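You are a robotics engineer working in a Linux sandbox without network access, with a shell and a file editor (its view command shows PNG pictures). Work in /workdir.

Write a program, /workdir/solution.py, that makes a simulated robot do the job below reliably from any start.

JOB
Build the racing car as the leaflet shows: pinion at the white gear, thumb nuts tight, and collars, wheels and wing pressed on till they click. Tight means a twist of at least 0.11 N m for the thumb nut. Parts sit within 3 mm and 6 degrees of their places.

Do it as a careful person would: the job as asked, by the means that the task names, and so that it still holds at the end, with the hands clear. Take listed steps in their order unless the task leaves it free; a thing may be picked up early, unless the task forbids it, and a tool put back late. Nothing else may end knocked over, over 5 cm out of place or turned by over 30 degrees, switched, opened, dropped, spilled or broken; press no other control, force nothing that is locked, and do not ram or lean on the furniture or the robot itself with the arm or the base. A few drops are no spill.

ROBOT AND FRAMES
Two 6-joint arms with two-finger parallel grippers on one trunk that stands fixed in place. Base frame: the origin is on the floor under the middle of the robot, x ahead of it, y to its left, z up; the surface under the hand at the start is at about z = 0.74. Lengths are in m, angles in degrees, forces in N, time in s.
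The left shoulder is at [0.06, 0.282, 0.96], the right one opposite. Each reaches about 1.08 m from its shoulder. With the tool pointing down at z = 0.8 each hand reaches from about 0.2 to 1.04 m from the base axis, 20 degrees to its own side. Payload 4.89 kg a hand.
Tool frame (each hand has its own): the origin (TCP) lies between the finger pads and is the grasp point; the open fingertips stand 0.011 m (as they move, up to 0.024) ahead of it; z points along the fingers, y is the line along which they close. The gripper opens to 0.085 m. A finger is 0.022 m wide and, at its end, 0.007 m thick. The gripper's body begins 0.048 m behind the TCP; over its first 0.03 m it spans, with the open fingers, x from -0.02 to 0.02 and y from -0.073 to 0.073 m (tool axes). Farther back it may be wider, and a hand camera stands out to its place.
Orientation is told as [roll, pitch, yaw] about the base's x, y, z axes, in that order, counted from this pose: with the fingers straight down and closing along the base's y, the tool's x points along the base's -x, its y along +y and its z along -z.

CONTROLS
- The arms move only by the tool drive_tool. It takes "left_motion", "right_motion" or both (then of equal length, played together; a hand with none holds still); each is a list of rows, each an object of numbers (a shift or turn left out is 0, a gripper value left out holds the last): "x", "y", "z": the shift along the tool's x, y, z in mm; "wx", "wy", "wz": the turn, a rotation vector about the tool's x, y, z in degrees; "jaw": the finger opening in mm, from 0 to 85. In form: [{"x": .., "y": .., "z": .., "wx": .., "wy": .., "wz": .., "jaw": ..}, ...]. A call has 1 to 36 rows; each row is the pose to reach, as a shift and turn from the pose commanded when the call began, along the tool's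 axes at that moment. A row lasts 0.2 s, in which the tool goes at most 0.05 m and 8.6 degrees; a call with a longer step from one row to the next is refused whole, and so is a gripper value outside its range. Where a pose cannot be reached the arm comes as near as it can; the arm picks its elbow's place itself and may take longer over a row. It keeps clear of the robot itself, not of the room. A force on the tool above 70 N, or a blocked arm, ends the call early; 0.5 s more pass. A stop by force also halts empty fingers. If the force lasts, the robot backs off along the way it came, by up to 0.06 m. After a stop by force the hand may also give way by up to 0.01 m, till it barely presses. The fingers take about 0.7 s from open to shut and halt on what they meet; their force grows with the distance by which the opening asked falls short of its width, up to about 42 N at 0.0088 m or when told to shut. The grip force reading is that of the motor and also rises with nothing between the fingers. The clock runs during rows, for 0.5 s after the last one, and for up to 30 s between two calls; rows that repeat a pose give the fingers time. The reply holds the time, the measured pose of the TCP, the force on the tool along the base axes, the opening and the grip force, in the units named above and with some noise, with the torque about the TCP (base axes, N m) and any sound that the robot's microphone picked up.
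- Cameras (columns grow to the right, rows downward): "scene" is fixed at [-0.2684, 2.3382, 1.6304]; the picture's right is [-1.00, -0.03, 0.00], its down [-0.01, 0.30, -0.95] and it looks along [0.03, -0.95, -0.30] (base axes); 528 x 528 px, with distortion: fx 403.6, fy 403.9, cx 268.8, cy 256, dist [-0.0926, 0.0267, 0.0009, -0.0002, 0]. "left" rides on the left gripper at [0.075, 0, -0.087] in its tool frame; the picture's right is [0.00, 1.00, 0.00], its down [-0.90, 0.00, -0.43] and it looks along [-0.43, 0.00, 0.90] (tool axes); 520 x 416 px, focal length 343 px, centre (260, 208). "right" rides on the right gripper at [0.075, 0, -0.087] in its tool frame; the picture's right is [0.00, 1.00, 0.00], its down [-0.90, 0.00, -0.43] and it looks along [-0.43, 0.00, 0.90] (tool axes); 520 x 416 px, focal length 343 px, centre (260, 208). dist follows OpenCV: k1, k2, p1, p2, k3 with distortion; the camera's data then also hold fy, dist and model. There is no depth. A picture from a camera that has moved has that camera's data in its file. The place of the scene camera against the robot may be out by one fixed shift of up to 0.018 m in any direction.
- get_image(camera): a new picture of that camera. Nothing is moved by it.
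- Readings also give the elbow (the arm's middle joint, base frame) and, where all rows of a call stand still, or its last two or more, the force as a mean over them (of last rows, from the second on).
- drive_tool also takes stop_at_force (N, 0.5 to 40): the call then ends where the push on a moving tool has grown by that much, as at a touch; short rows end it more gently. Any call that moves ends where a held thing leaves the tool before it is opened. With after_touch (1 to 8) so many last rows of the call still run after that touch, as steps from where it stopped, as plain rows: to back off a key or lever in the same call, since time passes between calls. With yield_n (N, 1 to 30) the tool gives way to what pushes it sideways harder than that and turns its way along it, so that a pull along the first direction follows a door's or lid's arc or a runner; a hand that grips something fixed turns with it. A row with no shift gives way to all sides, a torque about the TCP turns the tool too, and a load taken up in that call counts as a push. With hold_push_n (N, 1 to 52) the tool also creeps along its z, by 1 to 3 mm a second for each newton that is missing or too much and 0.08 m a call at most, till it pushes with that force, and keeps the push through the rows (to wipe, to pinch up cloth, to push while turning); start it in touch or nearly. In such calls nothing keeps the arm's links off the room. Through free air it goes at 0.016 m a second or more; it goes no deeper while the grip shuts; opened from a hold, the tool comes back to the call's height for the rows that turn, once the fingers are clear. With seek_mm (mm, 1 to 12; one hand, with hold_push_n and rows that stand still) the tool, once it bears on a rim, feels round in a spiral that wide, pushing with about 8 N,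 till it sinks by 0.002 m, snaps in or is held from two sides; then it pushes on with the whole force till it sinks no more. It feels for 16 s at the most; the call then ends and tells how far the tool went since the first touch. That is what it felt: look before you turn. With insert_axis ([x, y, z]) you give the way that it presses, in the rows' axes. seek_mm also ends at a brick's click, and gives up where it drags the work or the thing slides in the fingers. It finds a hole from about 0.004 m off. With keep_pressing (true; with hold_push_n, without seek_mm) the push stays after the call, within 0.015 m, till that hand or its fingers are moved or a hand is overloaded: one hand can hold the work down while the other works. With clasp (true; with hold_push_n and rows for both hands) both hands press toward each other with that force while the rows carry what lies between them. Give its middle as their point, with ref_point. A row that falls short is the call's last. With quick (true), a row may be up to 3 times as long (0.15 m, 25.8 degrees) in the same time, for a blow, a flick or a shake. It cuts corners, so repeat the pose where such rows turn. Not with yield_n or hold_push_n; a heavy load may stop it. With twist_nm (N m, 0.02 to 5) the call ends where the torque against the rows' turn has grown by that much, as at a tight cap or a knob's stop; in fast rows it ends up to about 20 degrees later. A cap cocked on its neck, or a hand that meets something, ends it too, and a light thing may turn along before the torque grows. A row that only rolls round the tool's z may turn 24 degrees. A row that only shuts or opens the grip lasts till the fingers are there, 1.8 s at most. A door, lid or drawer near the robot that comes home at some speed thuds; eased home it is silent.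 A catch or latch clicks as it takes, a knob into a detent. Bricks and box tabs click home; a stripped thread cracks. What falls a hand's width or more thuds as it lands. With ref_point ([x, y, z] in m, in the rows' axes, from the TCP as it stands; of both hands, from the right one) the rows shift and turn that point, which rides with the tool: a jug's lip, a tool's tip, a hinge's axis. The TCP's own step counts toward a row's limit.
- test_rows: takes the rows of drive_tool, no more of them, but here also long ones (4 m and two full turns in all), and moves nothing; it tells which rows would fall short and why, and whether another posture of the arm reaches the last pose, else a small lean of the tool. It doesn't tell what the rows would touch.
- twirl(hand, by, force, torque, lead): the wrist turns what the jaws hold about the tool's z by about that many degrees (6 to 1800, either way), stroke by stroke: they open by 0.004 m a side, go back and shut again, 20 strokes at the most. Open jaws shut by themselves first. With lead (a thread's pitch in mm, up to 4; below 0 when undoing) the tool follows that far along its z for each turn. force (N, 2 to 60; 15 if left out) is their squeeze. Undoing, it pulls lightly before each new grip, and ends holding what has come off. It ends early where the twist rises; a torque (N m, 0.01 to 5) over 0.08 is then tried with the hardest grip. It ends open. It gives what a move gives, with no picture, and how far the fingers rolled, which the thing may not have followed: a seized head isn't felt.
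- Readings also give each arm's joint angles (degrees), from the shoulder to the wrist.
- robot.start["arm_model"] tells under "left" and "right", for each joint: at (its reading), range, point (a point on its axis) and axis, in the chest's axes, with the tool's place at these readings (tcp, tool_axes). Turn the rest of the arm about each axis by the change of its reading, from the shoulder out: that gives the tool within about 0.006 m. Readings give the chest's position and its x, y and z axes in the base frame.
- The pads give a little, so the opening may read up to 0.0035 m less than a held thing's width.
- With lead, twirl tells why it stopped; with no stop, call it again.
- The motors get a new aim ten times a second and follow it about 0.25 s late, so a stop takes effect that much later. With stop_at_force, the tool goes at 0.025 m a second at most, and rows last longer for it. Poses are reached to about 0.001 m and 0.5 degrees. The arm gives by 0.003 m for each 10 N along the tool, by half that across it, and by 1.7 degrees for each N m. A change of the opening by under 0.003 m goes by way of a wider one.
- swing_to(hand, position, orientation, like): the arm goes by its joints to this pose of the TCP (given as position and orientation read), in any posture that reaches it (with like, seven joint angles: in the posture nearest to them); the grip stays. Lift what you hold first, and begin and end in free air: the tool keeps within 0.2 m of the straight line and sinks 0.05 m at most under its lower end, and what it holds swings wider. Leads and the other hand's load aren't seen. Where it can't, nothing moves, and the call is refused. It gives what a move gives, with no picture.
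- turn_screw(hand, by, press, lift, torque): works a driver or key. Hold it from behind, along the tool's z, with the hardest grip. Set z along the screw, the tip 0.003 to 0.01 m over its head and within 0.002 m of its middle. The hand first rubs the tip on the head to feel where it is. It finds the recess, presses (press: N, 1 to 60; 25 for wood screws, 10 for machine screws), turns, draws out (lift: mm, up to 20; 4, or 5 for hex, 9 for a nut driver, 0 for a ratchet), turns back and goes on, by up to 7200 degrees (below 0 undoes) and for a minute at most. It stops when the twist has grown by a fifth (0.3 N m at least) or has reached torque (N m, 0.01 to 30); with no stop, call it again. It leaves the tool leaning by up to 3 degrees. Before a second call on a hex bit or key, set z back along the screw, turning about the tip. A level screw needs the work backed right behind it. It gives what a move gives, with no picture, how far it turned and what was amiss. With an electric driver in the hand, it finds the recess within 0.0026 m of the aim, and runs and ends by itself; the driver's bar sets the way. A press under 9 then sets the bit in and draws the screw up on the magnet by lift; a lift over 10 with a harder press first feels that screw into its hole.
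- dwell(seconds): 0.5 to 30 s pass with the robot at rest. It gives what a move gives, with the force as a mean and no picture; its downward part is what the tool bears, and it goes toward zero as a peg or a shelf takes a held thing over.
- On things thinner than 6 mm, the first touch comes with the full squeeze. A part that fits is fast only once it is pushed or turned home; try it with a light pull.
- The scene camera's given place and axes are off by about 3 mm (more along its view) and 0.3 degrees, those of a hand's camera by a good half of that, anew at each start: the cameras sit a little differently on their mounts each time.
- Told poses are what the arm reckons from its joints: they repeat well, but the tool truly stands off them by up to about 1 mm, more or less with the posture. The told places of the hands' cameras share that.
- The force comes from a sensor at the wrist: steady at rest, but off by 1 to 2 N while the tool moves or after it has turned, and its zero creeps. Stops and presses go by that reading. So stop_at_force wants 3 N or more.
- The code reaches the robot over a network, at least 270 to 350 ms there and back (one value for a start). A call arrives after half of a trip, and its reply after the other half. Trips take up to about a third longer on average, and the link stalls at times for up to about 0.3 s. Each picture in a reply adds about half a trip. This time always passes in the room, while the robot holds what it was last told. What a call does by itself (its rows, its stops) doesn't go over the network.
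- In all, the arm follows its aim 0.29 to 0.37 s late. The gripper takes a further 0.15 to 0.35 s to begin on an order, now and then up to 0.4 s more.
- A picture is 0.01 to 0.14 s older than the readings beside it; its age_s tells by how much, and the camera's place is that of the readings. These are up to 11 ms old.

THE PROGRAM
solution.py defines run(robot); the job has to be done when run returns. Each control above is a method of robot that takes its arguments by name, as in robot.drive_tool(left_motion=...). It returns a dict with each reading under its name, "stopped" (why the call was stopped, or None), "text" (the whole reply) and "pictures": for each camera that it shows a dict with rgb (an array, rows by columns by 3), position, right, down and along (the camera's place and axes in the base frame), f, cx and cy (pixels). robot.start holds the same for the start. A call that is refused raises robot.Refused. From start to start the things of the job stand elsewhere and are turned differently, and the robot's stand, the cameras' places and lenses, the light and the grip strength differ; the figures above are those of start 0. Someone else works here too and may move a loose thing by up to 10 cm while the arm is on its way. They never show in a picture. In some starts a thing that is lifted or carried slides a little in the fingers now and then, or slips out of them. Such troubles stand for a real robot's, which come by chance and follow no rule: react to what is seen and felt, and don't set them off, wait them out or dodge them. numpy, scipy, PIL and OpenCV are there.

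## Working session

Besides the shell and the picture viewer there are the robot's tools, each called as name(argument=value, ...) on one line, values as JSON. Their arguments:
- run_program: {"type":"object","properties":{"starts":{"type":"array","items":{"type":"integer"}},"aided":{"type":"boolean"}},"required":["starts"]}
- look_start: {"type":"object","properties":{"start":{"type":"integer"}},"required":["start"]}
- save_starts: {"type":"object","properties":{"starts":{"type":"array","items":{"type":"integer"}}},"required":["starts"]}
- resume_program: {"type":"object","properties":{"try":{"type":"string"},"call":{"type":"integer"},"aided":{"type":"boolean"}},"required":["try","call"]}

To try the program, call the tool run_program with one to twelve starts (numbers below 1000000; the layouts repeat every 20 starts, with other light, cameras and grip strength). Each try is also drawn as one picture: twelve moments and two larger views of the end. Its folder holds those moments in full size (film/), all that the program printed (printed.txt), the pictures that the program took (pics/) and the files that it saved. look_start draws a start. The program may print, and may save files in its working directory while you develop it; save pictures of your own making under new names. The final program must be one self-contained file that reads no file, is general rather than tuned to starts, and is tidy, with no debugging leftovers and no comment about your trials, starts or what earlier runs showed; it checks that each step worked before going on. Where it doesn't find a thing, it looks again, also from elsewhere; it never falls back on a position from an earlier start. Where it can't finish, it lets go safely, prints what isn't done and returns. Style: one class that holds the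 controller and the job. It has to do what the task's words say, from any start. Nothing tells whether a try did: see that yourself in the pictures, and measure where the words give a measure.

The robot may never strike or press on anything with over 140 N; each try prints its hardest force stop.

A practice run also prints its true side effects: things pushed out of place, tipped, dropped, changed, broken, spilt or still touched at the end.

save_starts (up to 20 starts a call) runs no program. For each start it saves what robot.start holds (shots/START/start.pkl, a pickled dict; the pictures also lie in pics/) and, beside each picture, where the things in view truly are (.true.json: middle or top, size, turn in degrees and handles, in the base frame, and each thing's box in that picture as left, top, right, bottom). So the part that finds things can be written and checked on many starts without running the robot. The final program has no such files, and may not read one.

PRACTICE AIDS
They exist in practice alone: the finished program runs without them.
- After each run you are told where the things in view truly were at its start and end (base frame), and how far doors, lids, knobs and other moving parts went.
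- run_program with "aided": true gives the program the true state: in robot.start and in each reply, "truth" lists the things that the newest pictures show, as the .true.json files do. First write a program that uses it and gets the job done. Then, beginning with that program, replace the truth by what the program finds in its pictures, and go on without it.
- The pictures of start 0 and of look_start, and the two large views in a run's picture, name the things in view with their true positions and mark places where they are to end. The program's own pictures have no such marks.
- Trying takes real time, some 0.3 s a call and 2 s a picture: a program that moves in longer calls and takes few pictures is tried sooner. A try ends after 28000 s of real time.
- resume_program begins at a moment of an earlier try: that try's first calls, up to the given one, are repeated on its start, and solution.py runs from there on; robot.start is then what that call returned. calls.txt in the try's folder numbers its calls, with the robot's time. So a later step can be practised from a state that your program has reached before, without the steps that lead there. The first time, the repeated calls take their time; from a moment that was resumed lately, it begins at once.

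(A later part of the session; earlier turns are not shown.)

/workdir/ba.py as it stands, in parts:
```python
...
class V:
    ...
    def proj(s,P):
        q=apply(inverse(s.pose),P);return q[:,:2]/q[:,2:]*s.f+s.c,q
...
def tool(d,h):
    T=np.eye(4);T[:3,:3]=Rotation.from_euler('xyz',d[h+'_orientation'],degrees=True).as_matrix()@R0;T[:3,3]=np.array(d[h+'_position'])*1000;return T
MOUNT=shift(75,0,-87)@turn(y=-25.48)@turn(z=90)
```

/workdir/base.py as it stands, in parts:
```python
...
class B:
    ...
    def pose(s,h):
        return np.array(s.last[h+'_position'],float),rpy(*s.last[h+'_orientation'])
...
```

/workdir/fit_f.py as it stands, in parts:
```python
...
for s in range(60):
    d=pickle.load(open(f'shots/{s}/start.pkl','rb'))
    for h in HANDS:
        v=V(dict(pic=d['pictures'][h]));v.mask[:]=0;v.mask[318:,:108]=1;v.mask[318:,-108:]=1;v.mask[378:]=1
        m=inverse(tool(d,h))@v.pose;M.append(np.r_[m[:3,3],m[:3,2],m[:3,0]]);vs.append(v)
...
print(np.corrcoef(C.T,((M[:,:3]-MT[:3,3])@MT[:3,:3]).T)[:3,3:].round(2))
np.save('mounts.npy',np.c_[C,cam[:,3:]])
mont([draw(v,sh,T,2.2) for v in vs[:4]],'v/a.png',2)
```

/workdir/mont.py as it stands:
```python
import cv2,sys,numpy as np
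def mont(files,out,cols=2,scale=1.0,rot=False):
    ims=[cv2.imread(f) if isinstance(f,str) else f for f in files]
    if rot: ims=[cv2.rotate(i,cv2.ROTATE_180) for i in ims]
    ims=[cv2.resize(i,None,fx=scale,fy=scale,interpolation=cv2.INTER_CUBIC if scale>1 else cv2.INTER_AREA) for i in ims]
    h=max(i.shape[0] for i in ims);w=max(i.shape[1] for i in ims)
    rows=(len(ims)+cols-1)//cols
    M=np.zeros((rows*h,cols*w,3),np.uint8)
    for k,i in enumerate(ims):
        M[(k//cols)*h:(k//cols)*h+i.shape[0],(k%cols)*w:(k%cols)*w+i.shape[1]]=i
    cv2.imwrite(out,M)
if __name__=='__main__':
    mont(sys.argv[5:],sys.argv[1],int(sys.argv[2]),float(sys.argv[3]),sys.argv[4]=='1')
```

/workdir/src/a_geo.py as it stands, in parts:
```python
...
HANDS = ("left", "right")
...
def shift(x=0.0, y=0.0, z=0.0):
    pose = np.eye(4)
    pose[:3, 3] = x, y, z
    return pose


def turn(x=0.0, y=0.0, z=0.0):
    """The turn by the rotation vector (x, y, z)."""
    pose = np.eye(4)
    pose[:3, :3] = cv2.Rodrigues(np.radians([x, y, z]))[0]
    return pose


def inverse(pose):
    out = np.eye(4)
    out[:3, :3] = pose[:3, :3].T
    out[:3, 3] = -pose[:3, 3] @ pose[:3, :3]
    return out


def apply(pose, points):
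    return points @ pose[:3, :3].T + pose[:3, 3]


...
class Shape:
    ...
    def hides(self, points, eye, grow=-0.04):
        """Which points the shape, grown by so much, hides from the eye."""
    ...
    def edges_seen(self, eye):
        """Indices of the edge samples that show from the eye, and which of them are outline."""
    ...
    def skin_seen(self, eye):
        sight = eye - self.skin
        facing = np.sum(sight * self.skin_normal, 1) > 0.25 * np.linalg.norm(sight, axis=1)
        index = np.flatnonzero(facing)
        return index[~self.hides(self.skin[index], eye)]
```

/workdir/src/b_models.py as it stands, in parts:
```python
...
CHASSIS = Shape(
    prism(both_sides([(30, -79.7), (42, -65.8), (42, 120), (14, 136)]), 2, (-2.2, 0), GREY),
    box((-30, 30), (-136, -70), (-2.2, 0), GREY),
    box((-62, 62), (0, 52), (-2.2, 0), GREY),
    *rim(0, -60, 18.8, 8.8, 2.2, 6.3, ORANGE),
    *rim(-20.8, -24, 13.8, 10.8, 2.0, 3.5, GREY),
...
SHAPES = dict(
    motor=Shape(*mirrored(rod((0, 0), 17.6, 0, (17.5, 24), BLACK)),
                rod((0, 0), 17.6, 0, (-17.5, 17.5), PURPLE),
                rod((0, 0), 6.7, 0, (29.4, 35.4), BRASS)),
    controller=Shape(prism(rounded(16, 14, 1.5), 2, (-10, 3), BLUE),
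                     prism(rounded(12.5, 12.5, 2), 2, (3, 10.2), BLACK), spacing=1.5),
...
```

View /workdir/v/a.png

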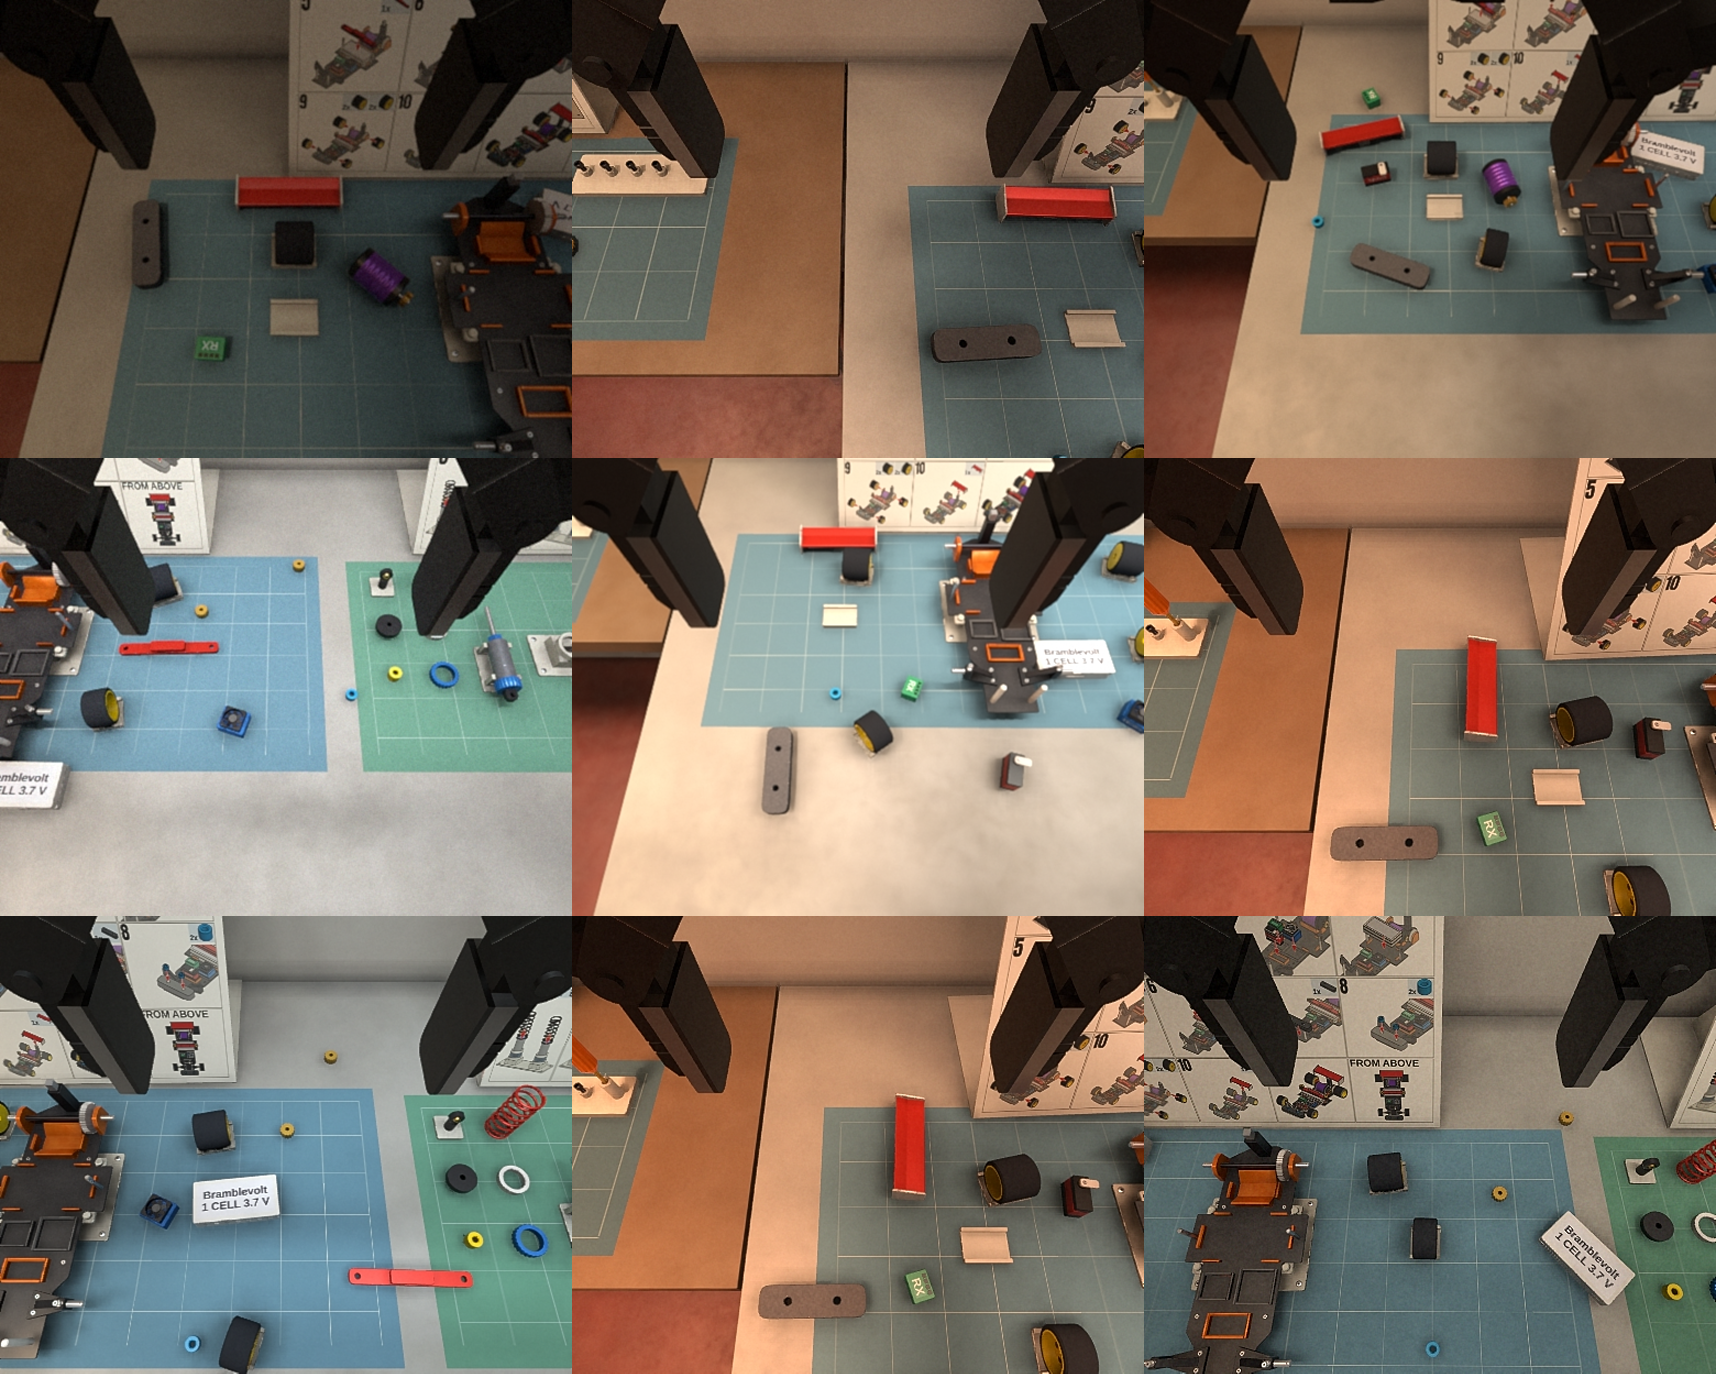

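```bash
cd /workdir; cat > truth.py <<'E'
import json,numpy as np
KN={'electric motor':'motor','steering servo':'servo','radio receiver':'receiver','speed controller':'controller','flat battery':'battery','battery brace':'brace','foam bumper':'bumper','rear wing':'wing','thumb nut':'nut','post collar':'collar','narrow foam wheel':'narrow','wide foam wheel':'wide'}
ZC=dict(motor=17.6,servo=13,receiver=7.3,controller=10,battery=9,brace=2.5,bumper=7.4,wing=13,nut=5,collar=4.4,narrow=25,wide=25)
def layout(s):
    out=[]
    for k in ([s] if s<60 else [])+list(range(s%20,60,20)):
        for c in('scene','left','right'):
            for t in json.load(open(f'/workdir/shots/{k}/pics/000_{c}.true.json'))['things']:
                if not any(o['name']==t['name'] and np.linalg.norm(np.subtract(o['centre'],t['centre']))<.02 for o in out): out.append(t)
    return out
def tposes(s,shift,turn):
    out=[]
    for t in layout(s):
        if t['name'] in KN:
            k=KN[t['name']];T=shift(t['centre'][0]*1000,t['centre'][1]*1000,740+ZC[k])@turn(z=t['yaw'])
            out.append((k,T@{'motor':shift(-6),'servo':shift(0,3),'narrow':turn(z=-90),'wide':turn(z=-90)}.get(k,np.eye(4))))
    return out
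E
cat > col.py <<'E'
from ba import *
from truth import *
import collections
exec(open('src/b_models.py').read())
np.set_printoptions(suppress=True,linewidth=150)
print([len(tposes(s,shift,turn)) for s in range(20)])
for s in (4,24,44,16,36,56): print(s,[(t['name'][:6],t['centre'][:2],t['yaw']) for t in json.load(open(f'shots/{s}/pics/000_scene.true.json'))['things'][:5]])
MS=np.load('mounts.npy');S=[];D=collections.defaultdict(list);W={}
def chroma(x): l=np.log(x+.04);return np.stack([l[...,0]-l[...,1],l[...,2]-l[...,1],l.max(-1)],-1)
def white0(rgb):
    im=cv2.blur(rgb,(3,3))[:250].reshape(-1,3).astype(float)+1;l=np.log(im);a=l[:,0]-l[:,1];b=l[:,2]-l[:,1]
    H=np.histogram2d(a,b,[np.arange(-1,1.01,.02)]*2)[0];H=cv2.GaussianBlur(H,(0,0),2.5)
    sc=np.sqrt(H+1)*np.sqrt(np.roll(H,(20,-11),(0,1))+1);i,j=np.unravel_index(sc.argmax(),sc.shape);a0,b0=-.99+.02*i,-.99+.02*j
    t=np.hypot(a-a0,b-b0)<.08;m=np.hypot(a-a0+.4,b-b0-.22)<.1
    t&=im[:,1]>np.median(im[m,1])*.9
    return np.median(im[t],0),np.median(im[m],0)
def add(v,w,things):
    tone=cv2.GaussianBlur(v.rgb.astype(np.float32),(0,0),.7)/w
    for k,T in things:
        sh=SHAPES.get(k,CHASSIS);eye=apply(inverse(T),v.pose[:3,3]);i=sh.skin_seen(eye);uv,q=v.proj(apply(T,sh.skin[i]))
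        e,_=v.proj(apply(T,sh.edge[sh.edges_seen(eye)[0]]))
        ok=(q[:,2]>30)&(uv>2).all(1)&(uv<[517,413]).all(1)
        if ok.sum()<10: continue
        ok[ok]=cv2.dilate(v.mask,np.ones((15,15)))[uv[ok,1].astype(int),uv[ok,0].astype(int)]==0
        ok&=np.linalg.norm(uv[:,None]-e,axis=2).min(1)>1.2
        for k2,T2 in things:
            if T2 is not T and np.linalg.norm((T2-T)[:3,3])<(250 if k2=='car' else 110): ok&=~SHAPES.get(k2,CHASSIS).hides(apply(inverse(T2)@T,sh.skin[i]),apply(inverse(T2),v.pose[:3,3]),2)
        px=tone[uv[ok,1].round().astype(int),uv[ok,0].round().astype(int)];c=sh.skin_colour[i][ok]
        for cc in set(c): x=px[c==cc];D[(int(cc),k)]+=list(x[np.random.permutation(len(x))[:30]])
for s in range(60):
    d=pickle.load(open(f'shots/{s}/start.pkl','rb'))
    for k,h in enumerate(HANDS):
        v=V(dict(pic=d['pictures'][h]));c=MS[2*s+k];v.pose=tool(d,h)@MOUNT@shift(*c[:3])@turn(*c[3:])
        w,m=white0(v.rgb);W[s,h]=w;S.append(np.r_[w,chroma(m/w)]);add(v,w,tposes(s,shift,turn))
        x=chroma(cv2.blur(v.rgb,(3,3))[:250:9,::9]/w).reshape(-1,3);g=(x[:,0]<-.25)&(x[:,1]<-.05)&(x[:,0]>-.9)
        if g.sum()>50: D[(GREEN_MAT,'')]+=list((cv2.blur(v.rgb,(3,3))[:250:9,::9]/w).reshape(-1,3)[g])
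pickle.dump(W,open('whites.pkl','wb'))
print(np.percentile(S,[0,10,50,90,100],axis=0).round(2))
def show():
  for k in sorted(D):
    x=chroma(np.array(D[k]));m=np.median(x,0);r=m[:2]/np.linalg.norm(m[:2]);y=np.c_[x[:,:2]@r,x[:,:2]@[-r[1],r[0]],x[:,2]]
    if k[0]!=ANY: print(k,len(x),m.round(2),'rad',np.percentile(y[:,0],[5,16,84,95]).round(2),'tan',np.percentile(y[:,1],[5,95]).round(2),'val',np.percentile(y[:,2],[5,16,84,95]).round(2))
show();D.clear();print('close')
for f in glob.glob('runs/003_start0/p_*.pkl'):
    v=V(pickle.load(open(f,'rb')));h=v.d['hand'];c=MS[HANDS.index(h)];v.pose=tool(v.d['rd'],h)@MOUNT@shift(*c[:3])@turn(*c[3:])
    add(v,W[0,h],tposes(0,shift,turn)+[('car',shift(726,-40,767.7)@turn(z=-90))])
show()
E
python3 col.py
```

```text
[16, 16, 16, 16, 16, 16, 16, 16, 16, 16, 14, 16, 16, 16, 16, 16, 16, 15, 16, 16]
4 [('electr', [0.897, -0.208], -120.0), ('steeri', [0.574, -0.085], -15.0), ('radio ', [0.678, 0.023], 157.0), ('speed ', [0.643, -0.246], -129.0), ('flat b', [0.72, -0.182], -89.0)]
24 [('electr', [0.897, -0.208], -120.0), ('steeri', [0.574, -0.085], -15.0), ('radio ', [0.678, 0.023], 157.0), ('speed ', [0.643, -0.246], -129.0), ('flat b', [0.72, -0.182], -89.0)]
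44 [('electr', [0.897, -0.208], -120.0), ('steeri', [0.574, -0.085], -15.0), ('radio ', [0.678, 0.023], 157.0), ('speed ', [0.643, -0.246], -129.0), ('flat b', [0.719, -0.182], -89.0)]
16 [('electr', [0.713, 0.227], -137.0), ('steeri', [0.618, 0.29], 66.0), ('radio ', [0.577, 0.046], -69.0), ('speed ', [0.488, -0.28], -9.0), ('flat b', [0.482, -0.091], -146.0)]
36 [('electr', [0.714, 0.227], -137.0), ('steeri', [0.618, 0.29], 66.0), ('radio ', [0.577, 0.046], -69.0), ('speed ', [0.488, -0.28], -9.0), ('flat b', [0.482, -0.091], -146.0)]
56 [('electr', [0.713, 0.227], -137.0), ('steeri', [0.618, 0.29], 66.0), ('radio ', [0.577, 0.046], -69.0), ('speed ', [0.488, -0.28], -9.0), ('flat b', [0.482, -0.091], -146.0)]
[[114.    96.    76.    -0.39   0.14  -0.34]
 [149.9  132.   113.    -0.33   0.15  -0.2 ]
 [183.5  157.5  133.5   -0.31   0.17  -0.02]
 [224.1  183.1  152.3   -0.29   0.19   0.12]
 [249.   214.   184.    -0.28   0.24   0.23]]
(0, 'bumper') 199 [ 0.06 -0.   -1.65] rad [-0.04 -0.    0.15  0.23] tan [-0.18  0.09] val [-2.35 -2.13 -1.12 -0.92]
(0, 'controller') 1574 [-0.05  0.14 -0.89] rad [-0.02  0.04  0.38  0.53] tan [-0.06  0.19] val [-1.66 -1.34 -0.49 -0.26]
(0, 'motor') 1610 [ 0.04  0.12 -1.31] rad [-0.11 -0.03  0.49  0.81] tan [-0.18  0.32] val [-1.86 -1.66 -0.68 -0.28]
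(0, 'narrow') 3603 [-0.05  0.13 -1.21] rad [-0.14  0.08  0.18  0.22] tan [-0.04  0.15] val [-1.76 -1.48 -0.99 -0.88]
(0, 'receiver') 35 [-0.29 -0.16 -0.33] rad [0.14 0.18 0.55 0.81] tan [-0.13  0.09] val [-0.71 -0.57 -0.15 -0.07]
(0, 'servo') 1650 [ 0.03  0.01 -1.08] rad [-0.04 -0.02  0.07  0.33] tan [-0.26  0.15] val [-1.52 -1.4  -0.54 -0.26]
(0, 'wide') 4132 [-0.06  0.13 -1.2 ] rad [-0.11  0.09  0.19  0.24] tan [-0.04  0.13] val [-1.93 -1.6  -0.98 -0.87]
(1, 'bumper') 1890 [-0.02  0.08 -0.46] rad [0.03 0.05 0.12 0.16] tan [-0.03  0.11] val [-1.19 -0.74 -0.39 -0.34]
(2, 'battery') 2203 [-0.04  0.07  0.33] rad [-0.02  0.02  0.15  0.18] tan [-0.04  0.06] val [-0.68 -0.41  0.5   0.59]
(2, 'servo') 706 [-0.05  0.05  0.29] rad [0.01 0.04 0.13 0.17] tan [-0.03  0.05] val [0.03 0.17 0.37 0.43]
(2, 'wing') 577 [-0.05  0.04 -0.32] rad [-0.06  0.02  0.09  0.13] tan [-0.1   0.02] val [-0.74 -0.53 -0.17 -0.03]
(3, 'brace') 1710 [ 1.19 -0.13  0.16] rad [0.68 0.91 1.31 1.36] tan [-0.09  0.11] val [-0.22 -0.    0.29  0.41]
(3, 'servo') 975 [ 0.68 -0.04 -0.67] rad [0.31 0.43 1.08 1.21] tan [-0.16  0.15] val [-1.05 -0.9  -0.45 -0.37]
(3, 'wing') 2098 [ 1.2  -0.15  0.07] rad [0.75 0.93 1.33 1.42] tan [-0.16  0.13] val [-0.08 -0.03  0.22  0.3 ]
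(5, 'motor') 212 [ 0.16 -0.49 -0.46] rad [0.08 0.25 0.74 0.87] tan [-0.08  0.04] val [-0.79 -0.69 -0.12 -0.  ]
(5, 'nut') 3516 [ 0.14 -0.57 -0.05] rad [0.15 0.35 0.69 0.79] tan [-0.11  0.05] val [-0.89 -0.71  0.19  0.34]
(6, 'narrow') 1466 [ 0.14 -1.61 -0.62] rad [0.75 1.01 2.05 2.31] tan [-0.08  0.07] val [-1.12 -0.98 -0.33 -0.21]
(6, 'wide') 1672 [ 0.11 -1.43 -0.48] rad [0.66 0.86 2.02 2.27] tan [-0.07  0.07] val [-1.21 -0.94 -0.28 -0.17]
(7, 'receiver') 1703 [-0.56 -0.18 -0.11] rad [0.21 0.31 0.9  1.07] tan [-0.14  0.11] val [-0.92 -0.81  0.13  0.28]
(8, 'collar') 1091 [-0.65  0.28  0.15] rad [0.48 0.55 0.99 1.26] tan [-0.06  0.14] val [-0.58 -0.37  0.34  0.42]
(9, 'controller') 1361 [-0.6   0.49 -0.52] rad [0.19 0.5  1.01 1.14] tan [-0.11  0.12] val [-0.96 -0.75 -0.29  0.08]
(10, 'motor') 1537 [ 0.53  0.93 -0.17] rad [0.65 0.86 1.17 1.21] tan [-0.07  0.14] val [-0.63 -0.43  0.11  0.32]
(13, '') 11698 [-0.38 -0.1  -0.06] rad [0.33 0.37 0.42 0.43] tan [-0.03  0.03] val [-0.26 -0.17  0.03  0.09]
close
(0, 'bumper') 37 [ 0.    0.07 -1.8 ] rad [-0.02  0.01  0.1   0.15] tan [-0.09  0.1 ] val [-2.51 -2.11 -1.14 -0.97]
(0, 'car') 1025 [ 0.02  0.05 -1.54] rad [-0.05  0.    0.1   0.13] tan [-0.27  0.21] val [-2.45 -2.   -0.94 -0.39]
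(0, 'controller') 216 [-0.02  0.09 -1.3 ] rad [-0.04  0.    0.39  0.6 ] tan [-0.09  0.37] val [-2.67 -1.79 -0.7  -0.42]
(0, 'motor') 481 [-0.05  0.07 -1.7 ] rad [-0.35 -0.07  0.26  0.33] tan [-0.6   0.16] val [-2.35 -2.09 -1.1  -0.65]
(0, 'narrow') 567 [-0.03  0.11 -1.45] rad [-0.76 -0.14  0.17  0.24] tan [-0.08  0.16] val [-2.11 -1.92 -1.17 -0.93]
(0, 'receiver') 67 [-0.48 -0.21 -0.85] rad [0.08 0.15 0.82 0.9 ] tan [-0.13  0.14] val [-1.62 -1.43 -0.57 -0.29]
(0, 'servo') 390 [ 0.04  0.01 -1.25] rad [-0.18 -0.05  0.41  0.75] tan [-0.31  0.16] val [-1.99 -1.75 -0.86 -0.59]
(0, 'wide') 1391 [-0.06  0.13 -1.36] rad [-0.71  0.02  0.2   0.27] tan [-0.05  0.27] val [-2.31 -1.89 -1.08 -0.92]
(1, 'bumper') 735 [-0.03  0.08 -0.81] rad [-0.34  0.02  0.21  0.22] tan [-0.39  0.13] val [-1.39 -1.19 -0.41 -0.19]
(1, 'car') 1022 [ 0.02  0.06 -0.94] rad [-0.02  0.03  0.1   0.12] tan [-0.16  0.09] val [-1.45 -1.21 -0.68 -0.34]
(2, 'battery') 741 [-0.01  0.07  0.16] rad [0.02 0.04 0.13 0.17] tan [-0.02  0.12] val [-0.76 -0.42  0.37  0.49]
(2, 'car') 700 [ 0.04  0.   -0.51] rad [-0.03 -0.    0.11  0.18] tan [-0.13  0.05] val [-1.06 -0.78 -0.14  0.08]
(2, 'servo') 147 [-0.04  0.02  0.17] rad [-0.02 -0.01  0.13  0.15] tan [-0.03  0.04] val [-0.46 -0.18  0.4   0.44]
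(2, 'wing') 643 [-0.02  0.04 -0.45] rad [-0.58 -0.16  0.09  0.15] tan [-0.46  0.08] val [-1.49 -0.97 -0.25  0.09]
(3, 'brace') 359 [ 1.06 -0.1  -0.43] rad [-0.1   0.1   1.34  1.43] tan [-1.37  0.22] val [-1.48 -1.08 -0.08 -0.01]
(3, 'servo') 298 [ 0.76 -0.04 -0.76] rad [0.27 0.43 1.03 1.18] tan [-0.16  0.11] val [-1.03 -0.91 -0.57 -0.43]
(3, 'wing') 894 [ 1.23 -0.17  0.  ] rad [0.8  1.06 1.36 1.43] tan [-0.11  0.14] val [-0.55 -0.19  0.09  0.19]
(4, 'car') 993 [ 0.66 -0.92 -0.52] rad [0.32 0.67 1.47 1.68] tan [-0.23  0.24] val [-1.22 -0.98 -0.01  0.18]
(5, 'motor') 129 [ 0.08 -0.49 -0.63] rad [0.14 0.27 0.76 0.97] tan [-0.1   0.12] val [-1.28 -0.86 -0.33 -0.06]
(5, 'nut') 900 [ 0.08 -0.51 -0.79] rad [-0.07  0.05  0.68  0.75] tan [-0.19  0.09] val [-1.27 -1.07 -0.11  0.14]
(6, 'narrow') 493 [ 0.13 -1.67 -0.36] rad [0.99 1.17 2.08 2.28] tan [-0.05  0.09] val [-1.08 -0.66 -0.22 -0.16]
(6, 'wide') 1122 [ 0.11 -1.45 -0.58] rad [0.82 1.08 1.96 2.22] tan [-0.06  0.13] val [-1.5  -1.04 -0.35 -0.26]
(7, 'receiver') 778 [-0.84 -0.21 -0.69] rad [0.23 0.5  1.05 1.12] tan [-0.11  0.14] val [-1.23 -1.   -0.04  0.16]
(8, 'collar') 657 [-1.03  0.34 -0.54] rad [0.52 0.68 1.35 1.46] tan [-0.12  0.09] val [-0.97 -0.84  0.02  0.23]
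(9, 'controller') 260 [-0.47  0.45 -0.63] rad [0.25 0.37 0.79 0.84] tan [-0.08  0.09] val [-0.94 -0.82 -0.34  0.19]
(10, 'motor') 476 [ 0.5   0.91 -0.42] rad [0.48 0.8  1.14 1.19] tan [-0.1   0.28] val [-0.98 -0.75 -0.06  0.17]
```

```bash
cd /workdir && ls -la && ls src runs && cat src/a_geo.py
```

```text
total 100
drwxr-xr-x  8 agent agent 4096 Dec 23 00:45 .
drwxr-xr-x 22 root  root  4096 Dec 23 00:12 ..
-rw-r--r--  1 agent agent 5299 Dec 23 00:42 ba.py
-rw-r--r--  1 agent agent 3823 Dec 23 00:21 base.py
-rw-r--r--  1 agent agent 3218 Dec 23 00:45 col.py
-rw-r--r--  1 agent agent 2655 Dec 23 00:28 fit_ch.py
-rw-r--r--  1 agent agent 2725 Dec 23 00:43 fit_f.py
-rw-r--r--  1 agent agent 2997 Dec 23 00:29 fit_p.py
-rw-r--r--  1 agent agent  713 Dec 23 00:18 mont.py
-rw-r--r--  1 agent agent 5888 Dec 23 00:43 mounts.npy
drwxr-xr-x  2 agent agent 4096 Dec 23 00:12 pics
drwxr-xr-x  5 agent agent 4096 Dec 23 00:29 runs
drwxr-xr-x 62 agent agent 4096 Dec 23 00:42 shots
-rw-r--r--  1 agent agent 4490 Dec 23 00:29 solution.py
drwxr-xr-x  2 agent agent 4096 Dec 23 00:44 src
drwxr-xr-x  3 agent agent 4096 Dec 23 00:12 start0
-rw-r--r--  1 agent agent  623 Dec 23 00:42 t1.py
-rw-r--r--  1 agent agent 1164 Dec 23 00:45 truth.py
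-rw-r--r--  1 agent agent 1509 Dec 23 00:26 u.py
drwxr-xr-x  2 agent agent 4096 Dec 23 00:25 v
-rw-r--r--  1 agent agent 7333 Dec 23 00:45 whites.pkl
runs:
002_start0
003_start0
004_start0

src:
a_geo.py
b_models.py
"""Builds the 1:12 racing car of the leaflet with two arms and their hand cameras.

Lengths are in mm and angles in degrees.  A pose is a 4 x 4 matrix.  The car's frame has
its origin on top of the chassis plate, x towards the white gear, y to the rear, z up.
"""
import itertools

import cv2
import numpy as np
from scipy.spatial import ConvexHull
from scipy.spatial.transform import Rotation

HANDS = ("left", "right")
EX, EY, EZ = np.eye(3)


# ---------------------------------------------------------------- poses

def shift(x=0.0, y=0.0, z=0.0):
    pose = np.eye(4)
    pose[:3, 3] = x, y, z
    return pose


def turn(x=0.0, y=0.0, z=0.0):
    """The turn by the rotation vector (x, y, z)."""
    pose = np.eye(4)
    pose[:3, :3] = cv2.Rodrigues(np.radians([x, y, z]))[0]
    return pose


def inverse(pose):
    out = np.eye(4)
    out[:3, :3] = pose[:3, :3].T
    out[:3, 3] = -pose[:3, 3] @ pose[:3, :3]
    return out


def apply(pose, points):
    return points @ pose[:3, :3].T + pose[:3, 3]


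def rotation_vector(pose):
    return Rotation.from_matrix(pose[:3, :3]).as_rotvec(degrees=True)


def gap(a, b):
    """Distance and angle between two poses."""
    cosine = (np.sum(a[:3, :3] * b[:3, :3]) - 1) / 2
    return np.linalg.norm(a[:3, 3] - b[:3, 3]), np.degrees(np.arccos(np.clip(cosine, -1, 1)))


def between(a, b, step, swing):
    """Evenly spaced poses after a, up to and including b."""
    length, angle = gap(a, b)
    count = int(np.ceil(max(length / step, angle / swing, 1)))
    move = inverse(a) @ b
    vector = rotation_vector(move)
    return [a @ shift(*(move[:3, 3] * k / count)) @ turn(*(vector * k / count))
            for k in range(1, count + 1)]


def heading(vector):
    return np.degrees(np.arctan2(vector[1], vector[0]))


# ---------------------------------------------------------------- solid models

def box(xs, ys, zs, colour):
    return np.array(list(itertools.product(xs, ys, zs)), float), colour


def prism(outline, axis, ends, colour):
    """A convex outline in the two other axes, drawn out along one axis."""
    return np.vstack([np.insert(np.array(outline, float), axis, end, 1) for end in ends]), colour


def lathe(centre, axis, profile, colour):
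    """A convex body of revolution; the profile lists (place along the axis, radius)."""
    sides = 32 if max(radius for _, radius in profile) > 5 else 16
    angles = np.arange(sides) * 2 * np.pi / sides
    circle = np.c_[np.cos(angles), np.sin(angles)] * (1 + 1.6 / sides ** 2)
    return np.vstack([np.insert(centre + radius * circle, axis, at, 1)
                      for at, radius in profile]), colour


def rod(centre, radius, axis, ends, colour):
    return lathe(centre, axis, [(end, radius) for end in ends], colour)


def rounded(half_x, half_y, radius):
    return [((half_x - radius + radius * np.cos(a)) * sx, (half_y - radius + radius * np.sin(a)) * sy)
            for a in np.linspace(0, np.pi / 2, 5) for sx in (-1, 1) for sy in (-1, 1)]


def mirrored(*solids, axis=0):
    flip = 1 - 2 * np.eye(3)[axis]
    return [(points * side, colour) for points, colour in solids for side in (1, flip)]


class Shape:
    """A union of coloured convex solids, with samples of its edges and of its skin."""

    def __init__(self, *solids, spacing=2.0):
        self.solids = solids
        self.corners = np.vstack([points for points, _ in solids])
        hulls = [ConvexHull(points) for points, _ in solids]
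        planes = [np.unique(hull.equations.round(5), axis=0) for hull in hulls]
        self.planes = np.vstack(planes).astype(np.float32)
        self.first_plane = np.cumsum([0] + [len(p) for p in planes[:-1]])
        self.colours = np.array([colour for _, colour in solids])
        self.sample_edges(hulls, spacing)
        self.sample_skin(hulls, spacing * 1.5)

    def sample_edges(self, hulls, spacing):
        rows = []
        for index, hull in enumerate(hulls):
            for face, corner in itertools.product(range(len(hull.simplices)), range(3)):
                other = hull.neighbors[face, corner]
                normals = hull.equations[[face, other], :3]
                if other < face or normals[0] @ normals[1] > 0.9999:
                    continue
                a, b = hull.points[np.delete(hull.simplices[face], corner)]
                length = np.linalg.norm(b - a)
                count = max(1, int(length / spacing))
                rows += [np.r_[a + (b - a) * (k + 0.5) / count, (b - a) / length, normals.ravel(), index]
                         for k in range(count)]
        rows = np.array(rows)
        alike = self.colours[rows[:, 12].astype(int), None] == self.colours
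        across = 0.2 * (rows[:, 6:9] - rows[:, 9:12])
        flush = np.minimum(self.depths(rows[:, :3] + across), self.depths(rows[:, :3] - across)) < -0.02
        rows = rows[~(flush & alike).any(1)]
        self.edge, self.edge_along, self.side_a, self.side_b = np.split(rows[:, :12], 4, axis=1)
        self.edge_solid = rows[:, 12].astype(int)
        self.edge_sharp = np.sum(self.side_a * self.side_b, 1) < 0.6

    def sample_skin(self, hulls, spacing):
        faces = np.vstack([hull.points[hull.simplices] for hull in hulls])
        normals = np.vstack([hull.equations[:, :3] for hull in hulls])
        owner = np.repeat(np.arange(len(hulls)), [len(hull.simplices) for hull in hulls])
        sides = faces[:, 1:] - faces[:, :1]
        area = np.cumsum(np.linalg.norm(np.cross(sides[:, 0], sides[:, 1]), axis=1) / 2)
        chosen = np.searchsorted(area, np.arange(0.5, area[-1] / spacing ** 2) * spacing ** 2)
        mix = np.arange(len(chosen))[:, None] * [0.7549, 0.5698] % 1
        mix = np.where(mix.sum(1, keepdims=True) > 1, 1 - mix, mix)
        points = faces[chosen, 0] + np.einsum("nk,nkd->nd", mix, sides[chosen])
        outside = self.distance(points + 0.03 * normals[chosen]) > 0
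        self.skin, self.skin_normal = points[outside], normals[chosen][outside]
        self.skin_colour = self.colours[owner[chosen][outside]]

    def depths(self, points):
        """For each point and solid, how far the point lies outside the solid's faces."""
        heights = points.astype(np.float32) @ self.planes[:, :3].T + self.planes[:, 3]
        return np.maximum.reduceat(heights, self.first_plane, axis=1)

    def distance(self, points):
        return self.depths(points).min(1)

    def hides(self, points, eye, grow=-0.04):
        """Which points the shape, grown by so much, hides from the eye."""
        near = points.astype(np.float32) @ self.planes[:, :3].T + (self.planes[:, 3] - grow)
        far = self.planes[:, :3] @ eye.astype(np.float32) + (self.planes[:, 3] - grow)
        slope = near - far
        cut = near / np.where(np.abs(slope) < 1e-6, np.float32(1e-6), slope)
        enter = np.maximum.reduceat(np.where(slope > -1e-6, cut, 0), self.first_plane, axis=1)
        leave = np.minimum.reduceat(np.where(slope > -1e-6, 1, cut), self.first_plane, axis=1)
        return (np.maximum(enter, 0) < np.minimum(leave, 1)).any(1)

    def edges_seen(self, eye):
        """Indices of the edge samples that show from the eye, and which of them are outline."""
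        sight = eye - self.edge
        front_a, front_b = (np.sum(sight * side, 1) > 0 for side in (self.side_a, self.side_b))
        outline = front_a != front_b
        index = np.flatnonzero(outline | (front_a & self.edge_sharp))
        index = index[~self.hides(self.edge[index], eye)]
        return index, outline[index]

    def skin_seen(self, eye):
        sight = eye - self.skin
        facing = np.sum(sight * self.skin_normal, 1) > 0.25 * np.linalg.norm(sight, axis=1)
        index = np.flatnonzero(facing)
        return index[~self.hides(self.skin[index], eye)]
```

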